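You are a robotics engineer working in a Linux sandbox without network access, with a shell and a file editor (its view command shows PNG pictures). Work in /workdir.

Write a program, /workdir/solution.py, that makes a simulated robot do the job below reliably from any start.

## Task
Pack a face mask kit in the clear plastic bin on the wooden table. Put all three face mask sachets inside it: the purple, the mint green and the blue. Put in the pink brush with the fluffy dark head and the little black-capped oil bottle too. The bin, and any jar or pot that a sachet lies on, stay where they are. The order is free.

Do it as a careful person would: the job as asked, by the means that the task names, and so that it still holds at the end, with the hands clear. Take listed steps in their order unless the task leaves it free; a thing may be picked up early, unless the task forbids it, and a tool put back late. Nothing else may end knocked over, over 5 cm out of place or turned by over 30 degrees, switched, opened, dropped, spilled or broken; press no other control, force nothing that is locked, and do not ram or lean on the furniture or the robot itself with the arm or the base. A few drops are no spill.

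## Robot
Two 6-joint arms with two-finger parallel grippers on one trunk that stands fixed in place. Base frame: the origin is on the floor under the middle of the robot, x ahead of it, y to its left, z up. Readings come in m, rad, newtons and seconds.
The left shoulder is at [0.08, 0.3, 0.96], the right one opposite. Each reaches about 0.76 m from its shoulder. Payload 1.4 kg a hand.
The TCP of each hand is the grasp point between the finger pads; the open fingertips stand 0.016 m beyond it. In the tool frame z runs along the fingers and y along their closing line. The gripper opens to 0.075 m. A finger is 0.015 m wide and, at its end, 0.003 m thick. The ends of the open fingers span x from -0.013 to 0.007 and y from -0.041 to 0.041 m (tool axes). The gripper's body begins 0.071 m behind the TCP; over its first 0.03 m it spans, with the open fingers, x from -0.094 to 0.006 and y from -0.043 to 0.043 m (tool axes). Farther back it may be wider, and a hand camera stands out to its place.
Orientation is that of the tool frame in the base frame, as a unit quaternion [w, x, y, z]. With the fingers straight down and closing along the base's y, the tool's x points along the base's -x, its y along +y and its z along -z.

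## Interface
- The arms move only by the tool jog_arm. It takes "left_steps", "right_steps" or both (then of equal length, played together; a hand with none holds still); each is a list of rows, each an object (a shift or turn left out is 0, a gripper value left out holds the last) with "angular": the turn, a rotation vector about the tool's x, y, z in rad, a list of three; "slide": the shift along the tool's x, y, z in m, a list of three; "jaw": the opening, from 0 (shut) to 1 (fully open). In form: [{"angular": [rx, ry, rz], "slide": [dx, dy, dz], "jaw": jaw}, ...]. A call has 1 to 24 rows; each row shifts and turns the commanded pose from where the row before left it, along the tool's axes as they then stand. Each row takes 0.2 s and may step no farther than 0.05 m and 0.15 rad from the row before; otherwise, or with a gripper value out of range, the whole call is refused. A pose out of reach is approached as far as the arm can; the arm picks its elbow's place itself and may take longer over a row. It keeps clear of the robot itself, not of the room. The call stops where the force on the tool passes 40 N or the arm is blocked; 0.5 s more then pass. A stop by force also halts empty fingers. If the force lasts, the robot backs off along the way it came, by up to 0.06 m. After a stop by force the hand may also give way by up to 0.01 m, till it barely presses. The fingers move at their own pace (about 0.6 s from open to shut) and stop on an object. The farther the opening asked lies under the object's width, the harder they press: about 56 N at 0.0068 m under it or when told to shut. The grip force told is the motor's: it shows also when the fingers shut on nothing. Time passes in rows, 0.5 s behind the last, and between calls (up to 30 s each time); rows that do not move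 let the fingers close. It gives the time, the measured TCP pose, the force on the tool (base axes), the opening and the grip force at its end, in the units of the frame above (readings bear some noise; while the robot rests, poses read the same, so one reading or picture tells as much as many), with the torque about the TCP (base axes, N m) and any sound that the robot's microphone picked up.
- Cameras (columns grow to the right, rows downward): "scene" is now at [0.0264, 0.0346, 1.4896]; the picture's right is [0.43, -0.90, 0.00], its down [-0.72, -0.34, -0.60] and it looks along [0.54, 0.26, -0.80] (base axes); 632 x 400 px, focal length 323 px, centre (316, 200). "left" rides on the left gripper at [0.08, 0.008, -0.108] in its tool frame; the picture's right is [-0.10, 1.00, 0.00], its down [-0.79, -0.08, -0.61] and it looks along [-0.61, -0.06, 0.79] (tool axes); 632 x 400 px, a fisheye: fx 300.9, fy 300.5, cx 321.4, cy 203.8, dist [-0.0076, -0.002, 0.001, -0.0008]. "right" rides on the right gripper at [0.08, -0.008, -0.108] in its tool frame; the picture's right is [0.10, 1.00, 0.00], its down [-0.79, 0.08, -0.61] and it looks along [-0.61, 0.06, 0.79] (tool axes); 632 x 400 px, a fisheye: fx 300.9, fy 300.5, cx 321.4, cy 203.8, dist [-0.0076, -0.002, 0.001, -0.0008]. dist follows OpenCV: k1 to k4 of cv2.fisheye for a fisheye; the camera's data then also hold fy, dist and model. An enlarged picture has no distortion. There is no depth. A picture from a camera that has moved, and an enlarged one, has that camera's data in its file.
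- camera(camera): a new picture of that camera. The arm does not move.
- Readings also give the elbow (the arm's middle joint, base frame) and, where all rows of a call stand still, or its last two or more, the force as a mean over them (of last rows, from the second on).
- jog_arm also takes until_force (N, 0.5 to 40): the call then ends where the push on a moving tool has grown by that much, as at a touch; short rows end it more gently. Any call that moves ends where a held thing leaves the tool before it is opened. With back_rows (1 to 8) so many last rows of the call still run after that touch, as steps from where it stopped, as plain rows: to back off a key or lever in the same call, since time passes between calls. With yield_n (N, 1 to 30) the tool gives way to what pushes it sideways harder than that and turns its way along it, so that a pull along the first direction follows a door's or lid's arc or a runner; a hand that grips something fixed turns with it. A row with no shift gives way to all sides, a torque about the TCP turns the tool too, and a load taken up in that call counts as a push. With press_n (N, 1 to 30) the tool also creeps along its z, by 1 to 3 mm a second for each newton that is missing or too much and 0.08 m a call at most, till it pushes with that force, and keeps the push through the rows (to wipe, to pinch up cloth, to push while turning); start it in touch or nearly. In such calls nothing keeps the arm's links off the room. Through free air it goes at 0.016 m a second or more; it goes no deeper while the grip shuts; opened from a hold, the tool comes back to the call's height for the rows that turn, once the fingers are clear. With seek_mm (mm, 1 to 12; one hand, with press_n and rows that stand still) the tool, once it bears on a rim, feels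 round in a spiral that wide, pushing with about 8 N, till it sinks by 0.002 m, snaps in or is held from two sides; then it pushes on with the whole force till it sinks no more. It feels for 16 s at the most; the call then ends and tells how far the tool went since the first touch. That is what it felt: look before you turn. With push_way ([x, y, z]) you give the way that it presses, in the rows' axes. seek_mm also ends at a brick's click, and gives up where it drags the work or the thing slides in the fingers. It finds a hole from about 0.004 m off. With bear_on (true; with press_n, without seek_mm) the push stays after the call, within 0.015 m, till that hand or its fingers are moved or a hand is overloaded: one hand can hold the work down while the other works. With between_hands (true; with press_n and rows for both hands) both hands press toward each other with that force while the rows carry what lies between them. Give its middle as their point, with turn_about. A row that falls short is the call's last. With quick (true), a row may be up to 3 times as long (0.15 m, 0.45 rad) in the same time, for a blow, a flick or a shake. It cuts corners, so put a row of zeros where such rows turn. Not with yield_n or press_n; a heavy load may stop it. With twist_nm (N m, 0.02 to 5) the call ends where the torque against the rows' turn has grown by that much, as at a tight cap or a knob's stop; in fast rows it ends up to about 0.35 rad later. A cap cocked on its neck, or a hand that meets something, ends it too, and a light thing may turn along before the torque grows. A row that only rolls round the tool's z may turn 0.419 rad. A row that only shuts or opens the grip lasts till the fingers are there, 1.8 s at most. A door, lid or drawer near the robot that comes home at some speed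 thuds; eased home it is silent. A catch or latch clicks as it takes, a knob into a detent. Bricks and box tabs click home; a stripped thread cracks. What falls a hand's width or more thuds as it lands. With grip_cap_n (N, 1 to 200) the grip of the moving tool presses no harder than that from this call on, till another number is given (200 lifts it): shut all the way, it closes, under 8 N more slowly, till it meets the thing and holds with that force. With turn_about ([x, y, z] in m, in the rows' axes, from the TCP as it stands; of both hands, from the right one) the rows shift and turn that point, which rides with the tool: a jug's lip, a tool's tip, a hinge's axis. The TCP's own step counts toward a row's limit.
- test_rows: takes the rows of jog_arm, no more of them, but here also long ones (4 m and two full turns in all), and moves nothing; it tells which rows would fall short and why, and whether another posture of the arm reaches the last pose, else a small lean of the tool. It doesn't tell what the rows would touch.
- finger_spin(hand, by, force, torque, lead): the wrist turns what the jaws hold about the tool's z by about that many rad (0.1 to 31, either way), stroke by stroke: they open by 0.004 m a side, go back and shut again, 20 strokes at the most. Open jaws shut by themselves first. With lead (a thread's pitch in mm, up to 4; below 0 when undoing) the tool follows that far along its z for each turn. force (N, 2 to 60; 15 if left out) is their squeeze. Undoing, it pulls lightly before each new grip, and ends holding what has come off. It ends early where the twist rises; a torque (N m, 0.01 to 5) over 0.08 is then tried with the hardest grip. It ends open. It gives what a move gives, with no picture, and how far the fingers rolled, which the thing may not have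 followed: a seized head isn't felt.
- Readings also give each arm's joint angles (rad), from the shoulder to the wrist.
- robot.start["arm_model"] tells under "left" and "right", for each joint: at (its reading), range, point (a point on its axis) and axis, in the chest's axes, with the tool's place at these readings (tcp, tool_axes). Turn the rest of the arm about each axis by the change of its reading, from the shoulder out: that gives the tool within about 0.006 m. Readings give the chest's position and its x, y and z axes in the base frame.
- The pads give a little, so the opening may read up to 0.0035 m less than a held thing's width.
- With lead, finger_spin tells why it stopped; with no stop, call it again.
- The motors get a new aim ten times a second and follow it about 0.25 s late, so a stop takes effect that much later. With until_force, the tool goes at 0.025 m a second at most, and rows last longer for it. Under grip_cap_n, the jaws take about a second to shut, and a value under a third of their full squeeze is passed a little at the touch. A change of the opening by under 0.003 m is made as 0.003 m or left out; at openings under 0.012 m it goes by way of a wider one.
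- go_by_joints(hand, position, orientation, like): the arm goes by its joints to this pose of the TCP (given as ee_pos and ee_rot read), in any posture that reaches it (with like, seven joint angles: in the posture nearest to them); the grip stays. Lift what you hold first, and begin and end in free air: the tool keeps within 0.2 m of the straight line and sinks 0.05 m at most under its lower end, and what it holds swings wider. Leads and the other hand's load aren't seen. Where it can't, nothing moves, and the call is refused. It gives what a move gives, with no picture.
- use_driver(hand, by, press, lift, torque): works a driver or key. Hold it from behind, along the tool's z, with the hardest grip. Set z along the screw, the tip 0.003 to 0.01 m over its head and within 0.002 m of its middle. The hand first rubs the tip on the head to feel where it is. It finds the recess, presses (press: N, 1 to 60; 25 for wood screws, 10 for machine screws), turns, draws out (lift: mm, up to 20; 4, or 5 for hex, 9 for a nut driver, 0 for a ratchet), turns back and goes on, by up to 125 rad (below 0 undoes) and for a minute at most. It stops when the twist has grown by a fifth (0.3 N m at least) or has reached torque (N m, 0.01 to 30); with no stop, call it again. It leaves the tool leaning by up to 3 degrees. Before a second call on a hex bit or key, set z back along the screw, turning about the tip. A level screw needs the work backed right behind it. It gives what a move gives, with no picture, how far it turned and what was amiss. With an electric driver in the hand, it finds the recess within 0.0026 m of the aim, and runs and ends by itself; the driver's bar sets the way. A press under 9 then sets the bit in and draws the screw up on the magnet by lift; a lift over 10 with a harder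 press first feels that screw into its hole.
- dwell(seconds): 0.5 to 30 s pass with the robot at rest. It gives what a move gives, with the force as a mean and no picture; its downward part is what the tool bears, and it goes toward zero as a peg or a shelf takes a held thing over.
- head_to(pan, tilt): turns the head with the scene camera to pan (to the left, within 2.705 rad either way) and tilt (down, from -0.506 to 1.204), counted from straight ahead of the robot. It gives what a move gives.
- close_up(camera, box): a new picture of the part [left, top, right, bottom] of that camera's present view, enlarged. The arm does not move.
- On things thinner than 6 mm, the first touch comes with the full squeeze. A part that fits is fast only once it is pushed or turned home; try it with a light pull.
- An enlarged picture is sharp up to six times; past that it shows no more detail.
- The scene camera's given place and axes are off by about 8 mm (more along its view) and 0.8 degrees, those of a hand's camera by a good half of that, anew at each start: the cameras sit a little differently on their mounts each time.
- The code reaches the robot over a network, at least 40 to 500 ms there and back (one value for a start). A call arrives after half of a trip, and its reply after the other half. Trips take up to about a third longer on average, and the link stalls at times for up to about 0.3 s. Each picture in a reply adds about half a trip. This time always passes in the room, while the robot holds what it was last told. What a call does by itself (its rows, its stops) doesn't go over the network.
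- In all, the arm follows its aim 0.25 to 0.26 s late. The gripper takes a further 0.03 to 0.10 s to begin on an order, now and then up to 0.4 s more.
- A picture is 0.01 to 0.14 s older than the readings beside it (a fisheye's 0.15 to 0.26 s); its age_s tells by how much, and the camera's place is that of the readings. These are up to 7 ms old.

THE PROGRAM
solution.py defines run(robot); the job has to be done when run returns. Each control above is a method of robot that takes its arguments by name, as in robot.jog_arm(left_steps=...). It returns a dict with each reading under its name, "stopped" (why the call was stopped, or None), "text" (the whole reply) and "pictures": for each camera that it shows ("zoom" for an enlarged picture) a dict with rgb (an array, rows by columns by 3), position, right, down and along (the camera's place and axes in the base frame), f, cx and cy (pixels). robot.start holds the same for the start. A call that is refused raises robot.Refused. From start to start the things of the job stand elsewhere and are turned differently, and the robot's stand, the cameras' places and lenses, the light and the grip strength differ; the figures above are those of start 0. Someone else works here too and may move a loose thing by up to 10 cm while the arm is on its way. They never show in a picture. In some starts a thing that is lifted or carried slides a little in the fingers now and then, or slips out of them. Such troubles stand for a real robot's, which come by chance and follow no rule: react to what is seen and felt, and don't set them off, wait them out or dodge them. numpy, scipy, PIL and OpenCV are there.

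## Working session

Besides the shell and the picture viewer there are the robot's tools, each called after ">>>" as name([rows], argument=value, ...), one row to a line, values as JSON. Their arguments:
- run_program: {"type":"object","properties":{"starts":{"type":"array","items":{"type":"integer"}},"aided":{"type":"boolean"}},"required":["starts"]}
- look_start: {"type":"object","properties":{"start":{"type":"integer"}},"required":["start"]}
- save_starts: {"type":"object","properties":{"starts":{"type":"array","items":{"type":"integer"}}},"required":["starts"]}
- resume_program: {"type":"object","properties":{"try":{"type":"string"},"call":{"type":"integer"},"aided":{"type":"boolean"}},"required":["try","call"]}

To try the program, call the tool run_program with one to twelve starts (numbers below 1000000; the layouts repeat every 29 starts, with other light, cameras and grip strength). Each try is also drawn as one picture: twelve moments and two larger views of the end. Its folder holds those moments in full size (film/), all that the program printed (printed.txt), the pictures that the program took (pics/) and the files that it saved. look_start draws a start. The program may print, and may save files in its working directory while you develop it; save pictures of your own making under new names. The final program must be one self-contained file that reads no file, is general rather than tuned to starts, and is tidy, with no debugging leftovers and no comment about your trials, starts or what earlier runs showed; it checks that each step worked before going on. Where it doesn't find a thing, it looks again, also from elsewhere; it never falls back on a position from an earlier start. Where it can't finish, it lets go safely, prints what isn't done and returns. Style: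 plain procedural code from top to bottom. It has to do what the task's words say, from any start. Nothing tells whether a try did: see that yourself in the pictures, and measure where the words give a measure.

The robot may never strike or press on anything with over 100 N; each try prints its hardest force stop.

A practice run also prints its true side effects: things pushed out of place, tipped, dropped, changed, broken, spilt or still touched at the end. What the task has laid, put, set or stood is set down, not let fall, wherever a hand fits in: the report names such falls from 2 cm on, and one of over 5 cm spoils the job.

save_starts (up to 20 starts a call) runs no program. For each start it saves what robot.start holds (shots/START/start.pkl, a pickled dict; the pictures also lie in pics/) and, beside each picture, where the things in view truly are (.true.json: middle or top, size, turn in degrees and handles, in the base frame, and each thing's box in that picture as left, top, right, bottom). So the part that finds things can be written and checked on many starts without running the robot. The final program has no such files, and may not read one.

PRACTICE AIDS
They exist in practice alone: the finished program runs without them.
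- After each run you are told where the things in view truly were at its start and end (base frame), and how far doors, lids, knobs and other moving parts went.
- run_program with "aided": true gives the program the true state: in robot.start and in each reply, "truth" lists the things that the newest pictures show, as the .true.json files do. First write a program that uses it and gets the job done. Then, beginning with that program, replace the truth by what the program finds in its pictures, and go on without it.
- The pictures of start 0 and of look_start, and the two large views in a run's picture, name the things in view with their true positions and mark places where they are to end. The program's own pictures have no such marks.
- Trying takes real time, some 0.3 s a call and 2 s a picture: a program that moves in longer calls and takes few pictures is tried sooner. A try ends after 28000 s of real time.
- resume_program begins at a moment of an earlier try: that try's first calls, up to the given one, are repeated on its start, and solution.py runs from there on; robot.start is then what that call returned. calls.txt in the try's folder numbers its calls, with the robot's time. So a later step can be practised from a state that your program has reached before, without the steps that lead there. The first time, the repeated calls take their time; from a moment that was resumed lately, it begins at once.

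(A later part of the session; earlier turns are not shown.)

```bash
cd /workdir && wc -l src/*.py && cat src/45_solids_see.py
```

```text
   47 src/10_head.py
  205 src/20_geom.py
  119 src/30_move.py
  434 src/40_see.py
  139 src/45_solids_see.py
  108 src/50_plan.py
  125 src/60_solids.py
  132 src/65_survey.py
  214 src/70_job.py
 1523 total
# ---------------------------------------------------------------- seeing the brush and the bottle

def marks(lengths, radius, first, last, count):
    """Points (along, sideways, towards the camera) on arcs round an axis; angles in degrees."""
    angles = np.radians(np.linspace(first, last, count))
    return np.array([[s, radius * np.sin(a), radius * np.cos(a)] for s in lengths for a in angles])


HANDLE, TUFT, BODY = np.linspace(-0.072, 0.0, 10), np.linspace(0.054, 0.076, 4), np.linspace(-0.038, 0.004, 6)
CAP_MARKS = (np.vstack([marks([0.027], 0.009, -90, 90, 7), marks([0.039], 0.009, 0, 330, 12)]),
             np.vstack([marks([0.021], 0.0155, -90, 90, 7), marks([0.044], 0.0155, 90, 270, 7)]))
# For each thing: a colour, its weight, points that have it and points that have not.
TEMPLATES = {
    "brush": [("pink", 0.5, marks(HANDLE, 0.007, -35, 35, 3), marks(HANDLE, 0.0105, -90, 90, 2)),
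              ("pink", 0.2, marks([-0.083, -0.08, 0.002, 0.005], 0.002, 0, 0, 1),
               marks([-0.096, -0.093, 0.013, 0.016], 0.002, 0, 0, 1)),
              ("tuft", 0.3, marks(TUFT, 0.012, -50, 50, 3), marks([0.02, 0.03, -0.11, -0.13], 0.008, -20, 20, 2))],
    "bottle": [("black", 0.5, *CAP_MARKS),
               ("glass", 0.3, marks(BODY, 0.013, -90, 90, 5), marks(BODY, 0.0205, -90, 90, 2)),
               ("glass", 0.2, marks([-0.038], 0.012, -70, 70, 7), marks([-0.046], 0.02, -70, 70, 7))],
    "cap": [("black", 1.0, *CAP_MARKS)]}


def add_solid_colours(cam):
    """Give a picture maps, from 0 to 1, of the colours of the brush and the bottle."""
    def around(image):
        small = cv2.resize(np.clip(image, 0, 255).astype(np.uint8), None, fx=0.25, fy=0.25, interpolation=cv2.INTER_AREA)
        typical = cv2.medianBlur(cv2.dilate(small, np.ones((5, 5), np.uint8)), 31)
        return cv2.resize(typical, image.shape[::-1]).astype(np.float32)

    def ramp(value, low, high):
        return np.clip((value - low) / (high - low), 0, 1).astype(np.float32)

    light = cam["light"] / (around(cam["light"]) + 1)
    red, blue = cam["tint"][..., 0], cam["tint"][..., 1]

    cam["pink"] = ramp(red, 0.19, 0.27) * ramp(red, 0.6, 0.5) * ramp(np.abs(blue - PINK[1]), 0.24, 0.14) \
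        * ramp(light, 0.3, 0.45)
    cam["tuft"] = ramp(light, 0.62, 0.45) * ramp(red, 0.0, 0.1) * ramp(blue, -0.35, -0.2)
    cam["black"] = ramp(light, 0.56, 0.4) * ramp(red, 0.2, 0.1)
    cam["glass"] = ramp(blue + np.maximum(around(-500 * blue) / 500, 0.2), 0.04, 0.09)


def likeness(cam, name, middles, axes):
    """From about 0 to 1: how well the picture shows the brush or the bottle at each of these poses."""
    side = np.cross(axes, middles - cam["position"]) + 1e-9
    side /= np.linalg.norm(side, axis=1, keepdims=True)
    front = np.cross(axes, side)
    if name != "brush":
        front *= np.sign(((cam["position"] - middles) * axes).sum(1))[:, None]
    frames = np.stack([axes, side, front], 1)
    score = 0
    for colour, weight, *groups in TEMPLATES[name]:
        for sign, points in zip((1, -1), groups):
            pixels = project(cam, middles[:, None] + points @ frames)
            seen = read_at(cam["free"], pixels) > 0
            values = np.where(seen, read_at(cam[colour], pixels), 0.5)
            score = score + sign * weight * np.average(values, 1, np.where(seen, 1.0, 0.4))
    return score


def resting(name, x, y, yaw, rest, standing):
    """Middles and axes of the brush or the bottle as it rests on a surface."""
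    if standing:
        return np.stack([x, y, 0 * x + rest + BOTTLE_HEIGHT / 2], -1), 0 * heading(yaw) + UP
    height, slope = (0.01, 0.065) if name == "brush" else (BOTTLE_RADIUS, 0.0)
    return np.stack([x, y, 0 * x + rest + height], -1), heading(yaw) + slope * UP


def fit_solid(cam, name, guess, rest):
    """Fit the brush or the bottle near a guess (middle, axis): its likeness and its pose."""
    middle, axis = guess
    standing = axis[2] > 0.7
    pose = np.array([middle[0], middle[1], np.arctan2(axis[1], axis[0])])
    steps = np.array(list(itertools.product(range(-4, 5), range(-4, 5), [0] if standing else range(-3, 4))), float)
    for size in (0.003, 0.001):
        trials = pose + steps * [size, size, 15 * size]
        score = likeness(cam, name, *resting(name, *trials.T, rest, standing))
        pose = trials[score > score.max() - 0.02].mean(0)
    return score.max(), resting(name, *pose, rest, standing)


def solid_guesses(cam, name):
    """Poses in which a pink patch could be the brush's handle, or a black one the bottle's cap."""
    mask = opened(cam["pink" if name == "brush" else "black"] * cam["free"] > 0.5, 2)
    for pixels in blobs(cv2.morphologyEx(mask, cv2.MORPH_CLOSE, np.ones((5, 5))), 30):
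        points = on_plane(cam, pixels, TABLE + 0.012)
        x, y, _ = points.mean(0)
        axis = np.linalg.svd(points - points.mean(0), full_matrices=False)[2][0]
        length = np.ptp(points @ axis)
        if name == "brush" and 0.03 < length < 0.2:
            yaw = np.repeat(np.arctan2(axis[1], axis[0]) + np.array([0, np.pi]), 17)
            out = np.tile(np.linspace(0.0, 0.08, 17), 2)
            yield resting(name, x + out * np.cos(yaw), y + out * np.sin(yaw), yaw, TABLE, False)
        elif name == "bottle" and 0.015 < length < 0.08:
            yaw = np.radians(np.arange(0, 360, 10))
            yield resting(name, x - 0.0325 * np.cos(yaw), y - 0.0325 * np.sin(yaw), yaw, TABLE, False)
            cap = on_plane(cam, pixels.mean(0)[None], TABLE + 0.074)
            yield resting(name, cap[:, 0], cap[:, 1], yaw[:1], TABLE, True)


def on_wood(cam, point):
    """Whether the table's top shows round a point."""
    ring = project(cam, np.r_[point[:2], TABLE] + 0.04 * heading(np.linspace(0, 2 * np.pi, 24)))
    return (np.linalg.norm(read_at(cam["tint"], ring) - WOOD, axis=1) < 0.17).mean() > 0.3


def see_on_table(cam, name):
    """The best sighting of the brush or the bottle on the table: its likeness and its pose."""
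    add_solid_colours(cam)
    sightings = [(0.0, None)]
    for middles, axes in solid_guesses(cam, name):
        score = likeness(cam, name, middles, axes)
        best = score.argmax()
        if score[best] > 0.25 and in_reach(middles[best]) and on_wood(cam, middles[best]):
            sightings.append(fit_solid(cam, name, (middles[best], axes[best]), TABLE))
    return max(sightings, key=lambda sighting: sighting[0])


def see_in_bin(cam, name):
    """The best sighting of the brush or the bottle in the bin: its likeness and its pose."""
    add_solid_colours(cam)
    for corner in CORNERS if name == "bottle" else []:
        score, pose = fit_solid(cam, "cap", pose_in_bin(name, np.r_[corner, 0], True), stack_top())
        if score > 0.6:
            return score, pose
    cam["label"] *= 1 - np.max([colour_map(cam, sachet) for sachet in TINTS], 0)
    half = 0.04 if name == "brush" else 0.085
    grid = np.dstack(np.meshgrid(np.arange(-half, half, 0.004), np.arange(-0.06, 0.06, 0.004))).reshape(-1, 2)
    x, y, _ = placed(grid, *S["things"]["bin"], 0).T
    ways = [(yaw, False) for yaw in np.radians(range(0, 360, 6))] + [(0.0, True)] * (name == "bottle")
    sightings = []
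    for yaw, standing in ways:
        middles, axes = resting(name, x, y, 0 * x + yaw, stack_top(), standing)
        score = likeness(cam, name, middles, axes)
        sightings.append((score.max() + 0.08 * standing, (middles[score.argmax()], axes[score.argmax()])))
    return fit_solid(cam, name, max(sightings, key=lambda sighting: sighting[0])[1], stack_top())
```

```bash
cd /workdir && cat src/60_solids.py src/65_survey.py src/70_job.py
```

```text
# ---------------------------------------------------------------- planning for the brush and the bottle

TAKE_GAP = {"brush": 0.04, "bottle": 0.058}
CAP = 0.033              # from the bottle's middle to that of its cap
CORNERS = np.array([[1, 1], [1, -1], [-1, 1], [-1, -1]]) * [0.077, 0.043]
CARRY = 0.125
TIP_ROOM = 0.014         # between the fingertips and the sachets, which crumple when they are pressed


def top_grip(yaw, lean, sign):
    """Tool axes that point down, lean towards a heading and close across it."""
    z = heading(yaw) * np.sin(lean) - UP * np.cos(lean)
    y = sign * heading(yaw + np.pi / 2)
    return np.column_stack([np.cross(y, z), y, z])


def tip_depth(axes, gap):
    """How far the lowest corner of the fingertips lies below the TCP."""
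    corners = np.array(list(itertools.product((-0.01, 0.007), (-gap / 2 - 0.003, gap / 2 + 0.003), (0.016,))))
    return -(corners @ axes[2]).min()


def take_path(name, yaw, grip):
    """Tool poses: far from the thing, nearer (2), at the grip, lifted."""
    lean, sign, shift = grip
    axes = top_grip(yaw, lean, sign)
    middle, axis = S["things"][name]
    tcp = middle + shift * axis + 0.003 * axes[:, 0]
    tcp[2] = max(tcp[2], TABLE + tip_depth(axes, TAKE_GAP[name]) + 0.0015)
    tcp = np.array([tcp - back * axes[:, 2] for back in (0.12, 0.06, 0.025, 0.0)] + [tcp + CARRY * UP])
    return tcp, np.array([axes] * len(tcp))


def pose_in_bin(name, place, standing):
    """The middle and the axis of the brush or the bottle at a place (along, across, turn) in the bin."""
    x, y, _ = placed(place[..., :2], *S["things"]["bin"], 0).T
    return resting(name, x, y, S["things"]["bin"][2] + place[..., 2], stack_top(), standing)


def set_down_path(load, place, roll):
    """Tool poses from high over a place in the bin down to the release."""
    yaw = S["things"]["bin"][2] + place[2]
    axes = rot(roll * heading(yaw)) @ top_grip(yaw, *load["grip"][:2])
    tcp = pose_in_bin(load["name"], place, load["standing"])[0] - axes @ load["offset"]
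    tcp[2] = max(tcp[2] + 0.001 * (1 if stack_top() > BIN_FLOOR else -1),
                 stack_top() + tip_depth(axes, load["gap"]) + TIP_ROOM)
    outward = placed(place[:2], 0, 0, S["things"]["bin"][2], 0)
    tcp = tcp + [rise * UP - inward * outward for rise, inward in ((CARRY, 0.12), (0.06, 0.1), (0.027, 0.03), (0, 0))]
    return tcp, np.array([axes] * len(tcp))


def solid_load(name, grip, tcp, axes):
    """The brush or the bottle as a tool at this pose holds it, and the opening that frees it."""
    middle, axis = S["things"][name]
    under = np.array([a + t * (b - a) - r * UP for a, b, r in capsules(name, (middle, axis)) for t in (0, 0.5, 1)])
    standing = axis[2] > 0.7
    return {"name": name, "grip": grip, "standing": standing, "offset": (middle - tcp) @ axes * [1, 0, 1],
            "points": (under - tcp) @ axes, "gap": 0.025 if name == "brush" else 0.031 if standing else 0.045}


def corner_places():
    """The bin's corners, each costed by how well the sachets are then laid beside the bottle."""
    pose, places = S["things"]["bottle"], []
    for corner in CORNERS:
        S["things"]["bottle"] = pose_in_bin("bottle", np.r_[corner, 0], True)
        cost = sum(plan_sachet(name, 8.0)[0] for name in TINTS if name in S["things"])
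        cost += 8 * (obstacle_distance(S["things"]["bottle"][0] - 0.03 * UP, ("bin", "bottle"), 0.0) < BOTTLE_RADIUS)
        places += [(np.r_[corner - inset * np.sign(corner), turn], cost + 400 * inset)
                   for inset in (0.0, 0.004) for turn in np.radians(range(0, 360, 15))]
    S["things"]["bottle"] = pose
    least = min(cost for _, cost in places)
    return [(place, cost - least) for place, cost in places]


def bin_places(name):
    """Places in the bin, each with its cost: the corners for the standing bottle, else the roomiest ones."""
    if S["things"][name][1][2] > 0.7:
        return corner_places()
    grid = np.array(list(itertools.product(np.linspace(-0.045, 0.045, 7), np.linspace(-0.03, 0.03, 5),
                                           np.radians(np.arange(0, 360, 10)))))
    room = np.min([obstacle_distance(a + t * (b - a), (name,), floor=0.0) - r
                   for a, b, r in capsules(name, pose_in_bin(name, grid, False)) for t in np.linspace(0, 1, 9)], 0)
    cost = 3 * np.clip(1 - room / 0.016, 0, None) ** 2 + 6 * np.abs(grid[:, 0]) + 6 * np.abs(grid[:, 1])
    return [(grid[i], cost[i]) for i in np.argsort(cost)[:24]]


def best_take(hand, name, grip):
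    """The cheapest heading in which this grip takes the thing: its cost and the heading."""
    axis = S["things"][name][1]
    standing = axis[2] > 0.7
    yaws = np.radians(np.arange(0, 360, 15)) if standing else [np.arctan2(axis[1], axis[0])]
    tcp, axes = map(np.array, zip(*[take_path(name, yaw, grip) for yaw in yaws]))
    cost = tightness(*rate(hand, tcp, axes, TAKE_GAP[name], (name,), tips_free=not standing))
    return cost.min(), yaws[cost.argmin()]


def best_set_down(hand, load, places):
    """The cheapest way to set a load down at one of these places: its cost, the place and the roll."""
    rolls = [0.0] if load["standing"] else [0.0, 0.25, -0.25, 0.5, -0.5]
    ways = [(place, roll, cost + 2 * abs(roll)) for place, cost in places for roll in rolls]
    tcp, axes = map(np.array, zip(*[set_down_path(load, place, roll) for place, roll, _ in ways]))
    cost = tightness(*rate(hand, tcp, axes, load["gap"], (load["name"],), tips_free=not load["standing"]))
    cost += [way[2] for way in ways]
    return cost.min(), *ways[cost.argmin()][:2]


def plan_solid(name, places):
    """The hand and the grip (lean, sign, shift) with which the brush or the bottle best gets to a place."""
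    standing = S["things"][name][1][2] > 0.7
    leans = np.radians([0, 15, 30, 42, 55] if standing else [0, 15, -15, 28, -28, 40, -40])
    shifts = [0.0, -0.02, -0.04] if name == "brush" else [CAP if standing else 0.0]
    best = (np.inf, None, None)
    for shift, lean, sign, hand in itertools.product(shifts, leans, (1, -1), SIDE):
        grip, cost = (lean, sign, shift), 1.5 * abs(lean) + 50 * (shifts[0] - shift)
        if cost < best[0]:
            take_cost, yaw = best_take(hand, name, grip)
            cost += take_cost
        if cost < best[0]:
            tcp, axes = take_path(name, yaw, grip)
            cost += best_set_down(hand, solid_load(name, grip, tcp[3], axes[3]), places)[0]
        if cost < best[0]:
            best = (cost, hand, grip)
    return best


# ---------------------------------------------------------------- looking for the things

# Where the head looks in turn, from the middle of the work.
LOOKOUTS = np.array([[0.0, 0.0, 0.0], [0.0, -0.33, 0.0], [0.0, 0.33, 0.0], [-0.15, 0.0, 0.0], [0.25, 0.0, 0.0]])


def in_bin(point, margin=0.0):
    return rect_distance(*local(point, *S["things"]["bin"]), *BIN_RIM) < margin


def first_look():
    """Find the sachets, turning the head about if need be, and calibrate the head camera on three views of them."""
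    sightings = {}
    for spot in S["middle"] + LOOKOUTS:
        aim_head(spot)
        view = S["view"]
        for name in TINTS:
            found = None if name in sightings else find_sachet(name, view, raw=True)
            if found:
                sightings[name] = [found]
        if len(sightings) == len(TINTS):
            break
    if not sightings:
        raise Failed("no sachet was found")
    S["middle"][1] = np.mean([seen[0][0][1] for seen in sightings.values()])
    for spot in S["middle"] + LOOKOUTS[1:3]:
        aim_head(spot)
        for name, seen in sightings.items():
            first = seen[0][0]
            close = zoom(first[[0, 1, 3]], 0.11, raw=True)
            pose, share, edges = fit_sachet(close, name, first, 0.1)
            if share > 0.6 and np.linalg.norm((pose - first)[:2]) < 0.03:
                seen.append((pose, close, edges))
    calibrate_head(sightings)


def place_sachet(name, view):
    """Note where a sachet lies in this view, and on what."""
    if name in S["taken"] and floor_change(S["taken"].pop(name), (S["things"]["bin"], S["bin view"])) > 0.3:
        S["packed"].add(name)
        return True
    if name in S["things"]:
        pose, share, _ = fit_sachet(view, name, S["things"][name], 1e-4)
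        if share > 0.6 and np.linalg.norm((pose - S["things"][name])[:2]) < 0.005:
            return True
    found = find_sachet(name, view)
    if found is None:
        return False
    rough, close, _ = found
    height = min(SACHET_HEIGHTS + (TABLE + SACHET_THICK / 2,), key=lambda z: abs(z - rough[3]))
    x, y, _ = on_plane(close, project(close, rough[[0, 1, 3]]), height)
    S["things"][name] = pose = fit_sachet(close, name, np.array([x, y, rough[2], height]), 1e-4)[0]
    support = S["things"].get(name + " support")
    if pose[3] > TABLE + 0.02 and (support is None or np.linalg.norm(support[:2] - pose[:2]) > 0.03):
        S["things"][name + " support"] = pose[[0, 1, 3]] - 0.003 * UP
    return True


def place_solid(name, view):
    """Note where the brush or the bottle is, on the table or in the bin."""
    score, pose = see_on_table(view, name)
    if 0.5 < score < 0.88:
        score, pose = see_on_table(zoom(pose[0], 0.12), name)
    outside = score > 0.75 and not in_bin(pose[0], 0.06 * (name in S["packed"]))
    if name in S["taken"] and name not in S["packed"]:
        bin_score, bin_pose = see_in_bin(S["bin view"], name)
        if bin_score > (score - 0.15 if outside else 0.6):
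            S["things"][name] = bin_pose
            S["packed"].add(name)
            return True
    if outside:
        S["things"][name] = pose
        S["packed"].discard(name)
    return outside or name in S["packed"]


def place_bin(view):
    """Note where the bin is, and keep a close picture of it."""
    found = measure_bin(S["things"]["bin"]) if "bin" in S["things"] else None
    found = found or find_bin(view)
    if found:
        for name in S["packed"] & S["things"].keys():
            middle, axis = S["things"][name]
            S["things"][name] = middle + (found[0] - S["things"]["bin"]) * [1, 1, 0], axis
        S["things"]["bin"], S["bin view"] = found
    return bool(found)


def survey(names):
    """Look with the head camera where the bin and these things are now; gives those that were not found."""
    missing = ["bin"] + list(names)
    for spot in S["middle"] + LOOKOUTS:
        aim_head(spot)
        view = zoom(spot, 0.28)
        if "bin" in missing and not place_bin(view):
            continue
        missing = [name for name in missing if name != "bin"
                   and not (place_sachet if name in TINTS else place_solid)(name, view)]
        if not missing:
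            break
    if "bin" in missing:
        raise Failed("the bin was not found")
    for name in missing:
        S["things"].pop(name, None)
    return missing


def floor_change(before, after):
    """The share of the bin's floor whose colour differs between two (pose, picture) pairs of the bin."""
    grid = np.dstack(np.meshgrid(np.linspace(-0.06, 0.06, 25), np.linspace(-0.04, 0.04, 17)))
    first, second = [read_at(cv2.blur(cam["tint"], (5, 5)), project(cam, placed(grid, *pose, stack_top())))
                     for pose, cam in (before, after)]
    return (np.linalg.norm(first - second, axis=2) > 0.09).mean()


def still_there(name, place, seen):
    """Fail on a thing that is not seen at its place, unless a full look has confirmed that place since the last doubt."""
    if not seen and np.linalg.norm(S["doubted"].pop(name, np.inf) - place[:2]) > 0.005:
        S["doubted"][name] = place[:2]
        raise Failed(f"the {KIT.get(name, name)} is not seen where it was")
    return seen


def check_bin():
    """Check that a corner and a side of the bin still show where they were; the arm may hide the others."""
    pose = S["things"]["bin"]
    aim_head(S["middle"])
    close = zoom(np.r_[pose[:2], TABLE + 0.04], 0.15)
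    rim, corners, foot = bin_lines(close, ridge_maps(close), pose)
    still_there("bin", pose, corners.max() > 0.6 and max(rim.max(), foot.max()) > 0.6)


# ---------------------------------------------------------------- taking and setting down

SACHET_SQUEEZE = 5.0
SOLID_SQUEEZE = 40.0
LEAST_WIDTH = {"brush": 0.007, "bottle": 0.014, **dict.fromkeys(TINTS, 0.0007)}


def shut(hand, squeeze):
    jog(hand, [{"jaw": 0.0}, {}, {}, {}], grip_cap_n=squeeze)


def holds(hand, name):
    return gap_of(hand) > LEAST_WIDTH[name] and S["reading"][hand + "_grip_force"] > 1.5


def check_hold(hand, name):
    if not holds(hand, name):
        raise Failed("the fingers are empty")


def carry(hand, load, tcp, axes):
    swing(hand, solve(hand, tcp, axes)[0], load)
    settle(hand, tcp, axes, 0.003)
    check_hold(hand, load["name"])


def withdraw(hand):
    """Let go, draw the hand back and up, and park it."""
    for _ in range(3):
        try:
            tcp, axes = tool(hand)
            if tcp[2] < 0.93 and np.abs(joints(hand) - PARK[hand]).max() > 0.2:
                set_gap(hand, gap_of(hand) + 0.012)
                straight(hand, tcp - 0.035 * axes[:, 2] + np.array([[0.005], [0.08]]) * UP, [axes, axes], 0.06)
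            return park(hand)
        except Failed as failure:
            print(f"{hand} arm: {failure}")


def take_sachet(name, hand, grip, pick):
    """Pinch a sachet by an end that overhangs its jar."""
    sachet = S["things"][name]
    set_gap(hand, PINCH_GAP)
    tcp, axes = pick_path(sachet, *pick, grip)
    swing(hand, solve(hand, tcp[0], axes[0])[0])
    seen, share, _ = fit_sachet(hand_picture(hand), name, sachet, 1e-4)
    if still_there(name, sachet, share > 0.45 and np.linalg.norm((seen - sachet)[:3] * [1, 1, 0.08]) < 0.015):
        sachet = seen
    tcp, axes = pick_path(sachet, *pick, grip)
    straight(hand, tcp[1], axes[1])
    settle(hand, tcp[1], axes[1], 0.004)
    straight(hand, tcp[2], axes[2], 0.05)
    settle(hand, tcp[2], axes[2], 0.003)
    shut(hand, SACHET_SQUEEZE)
    check_hold(hand, name)
    at, turned = tool(hand)
    level = frame(sachet[2] + pick[0], pick[1])
    grip = (np.arctan2(*(level.T @ turned[:, 2])[1::-1]), grip[1], (at[:2] - sachet[:2]) @ level[:2, 1])
    return {"name": name, "grip": grip, "lift": (tcp[2:], axes[2:])}


def lay_sachet(hand, load):
    """Lower a hanging sachet into the bin and drape it on the floor."""
    cost, way = best_lay(hand, load["grip"])
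    if cost == np.inf:
        raise Failed("no way to lay it was found")
    tcp, axes = lay_path(*way, load["grip"])
    carry(hand, load, tcp[0], axes[0])
    check_bin()
    straight(hand, tcp[1], axes[1], 0.06)
    straight(hand, tcp[2], axes[2], 0.06)
    straight(hand, tcp[3:6], axes[3:6], 0.06)
    settle(hand, tcp[5], axes[5], 0.004)
    set_gap(hand, RELEASE_GAP)
    straight(hand, tcp[6], axes[6], 0.06)


def take_solid(name, hand, grip):
    """Grip the brush by its handle or the bottle by its cap."""
    set_gap(hand, TAKE_GAP[name])
    yaw = best_take(hand, name, grip)[1]
    tcp, axes = take_path(name, yaw, grip)
    swing(hand, solve(hand, tcp[0], axes[0])[0])
    cam = hand_picture(hand)
    add_solid_colours(cam)
    middle, axis = S["things"][name]
    score, (seen, seen_axis) = fit_solid(cam, "cap" if axis[2] > 0.7 else name, (middle, axis), TABLE)
    ray = (seen - cam["position"]) / np.linalg.norm(seen - cam["position"])
    off = np.cross(ray, np.cross(seen - middle, ray))
    if still_there(name, middle, score > 0.6 and np.linalg.norm(off) < 0.013 and seen_axis @ axis > 0.985):
        S["things"][name] = middle + 0.7 * off * [1, 1, 0], axis
        tcp, axes = take_path(name, yaw, grip)
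    near = 1 if name == "bottle" else 2
    straight(hand, tcp[near], axes[near], 0.08)
    settle(hand, tcp[near], axes[near])
    straight(hand, tcp[3], axes[3], 0.05)
    settle(hand, tcp[3], axes[3])
    shut(hand, SOLID_SQUEEZE)
    check_hold(hand, name)
    return dict(solid_load(name, grip, *tool(hand)), lift=(tcp[3:], axes[3:]))


def set_solid_down(hand, load):
    """Set the brush or the bottle down in the bin."""
    name = load["name"]
    cost, place, roll = best_set_down(hand, load, load["places"])
    if cost == np.inf:
        raise Failed("no way to set it down was found")
    tcp, axes = set_down_path(load, place, roll)
    carry(hand, load, tcp[0], axes[0])
    check_bin()
    for i, within in ((1, 0.003), (2, 0.002)):
        straight(hand, tcp[i], axes[i], 0.06)
        settle(hand, tcp[i], axes[i], within)
    creep_down(hand, tcp[3])
    check_hold(hand, name)
    set_gap(hand, load["gap"])
    straight(hand, tcp[2::-2], axes[2::-2], 0.06)


def stand_aside(hand, load):
    """Raise a load and swing it out of the head camera's view of the bin."""
    tcp, axes = tool(hand)
    straight(hand, tcp + max(load["lift"][0][-1, 2] + 0.02 - tcp[2], 0.01) * UP, axes, 0.06)
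    swing(hand, np.r_[min(joints(hand)[0], -0.45), joints(hand)[1:]], load)


def deliver(hand, load):
    """Lift a load and bring it to its place. After a mishap, back away and try anew; in the end, put it back."""
    name, (tcp, axes) = load["name"], load["lift"]
    del S["things"][name]
    S["taken"][name] = S["things"]["bin"], S["bin view"]
    straight(hand, tcp[1:], axes[1:], 0.07)
    for attempt in range(4):
        try:
            if attempt:
                stand_aside(hand, load)
                survey([])
            check_hold(hand, name)
            return lay_sachet(hand, load) if name in TINTS else set_solid_down(hand, load)
        except Failed:
            S["reading"] = S["robot"].dwell(seconds=1.0)
            if not holds(hand, name):
                raise
    stand_aside(hand, load)
    carry(hand, load, tcp[-1], axes[-1])
    straight(hand, tcp[-2::-1], axes[-2::-1], 0.05)
    raise Failed("it could not be brought to its place")


# ---------------------------------------------------------------- the job

def pack_solid(name):
    places = bin_places(name)
    _, hand, grip = plan_solid(name, places)
    if hand is None:
        raise Failed("no way to take it was found")
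    deliver(hand, dict(take_solid(name, hand, grip), places=places))
    park(hand)


def pack_sachet(name):
    _, hand, grip, pick = plan_sachet(name)
    if hand is None:
        raise Failed("no way to take it was found")
    deliver(hand, take_sachet(name, hand, grip, pick))
    park(hand)


def prepare():
    """Fold the arms away, find the things, and calibrate the cameras and the arms."""
    for hand in SIDE:
        tcp, axes = tool(hand)
        straight(hand, tcp + 0.09 * UP, axes, 0.2)
        park(hand)
    first_look()
    survey(KIT)
    for hand in SIDE:
        calibrate_arm(hand)
        park(hand)


def pack_kit():
    """Look, pack the next thing that is not in the bin, and look again."""
    tries = dict.fromkeys(KIT, 0)
    while True:
        survey([name for name in KIT if name not in TINTS or name not in S["packed"]])
        waiting = [name for name in KIT if name in S["things"] and name not in S["packed"] and tries[name] < 6]
        if not waiting:
            return
        name = min(waiting, key=lambda name: tries[name] // 3)
        tries[name] += 1
        try:
            (pack_sachet if name in TINTS else pack_solid)(name)
        except Failed as failure:
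            print(f"{KIT[name]}: {failure}")
            for hand in SIDE:
                withdraw(hand)


def run(robot):
    S.clear()
    S.update(robot=robot, reading=robot.start, things={}, taken={}, doubted={}, packed=set(), cast={},
             middle=np.array([0.51, 0.18, TABLE]), head=None, head_fix=np.zeros(6),
             arm_fix={hand: np.zeros(15) for hand in SIDE}, views={hand: [] for hand in SIDE})
    try:
        prepare()
        pack_kit()
    except (Failed, robot.Refused) as failure:
        print(f"Stopped: {failure}")
        for hand in SIDE:
            withdraw(hand)
    left_out = [KIT[name] for name in KIT if name not in S["packed"]]
    print("Not in the bin: " + ", ".join(left_out) if left_out else "The kit is packed.")
```

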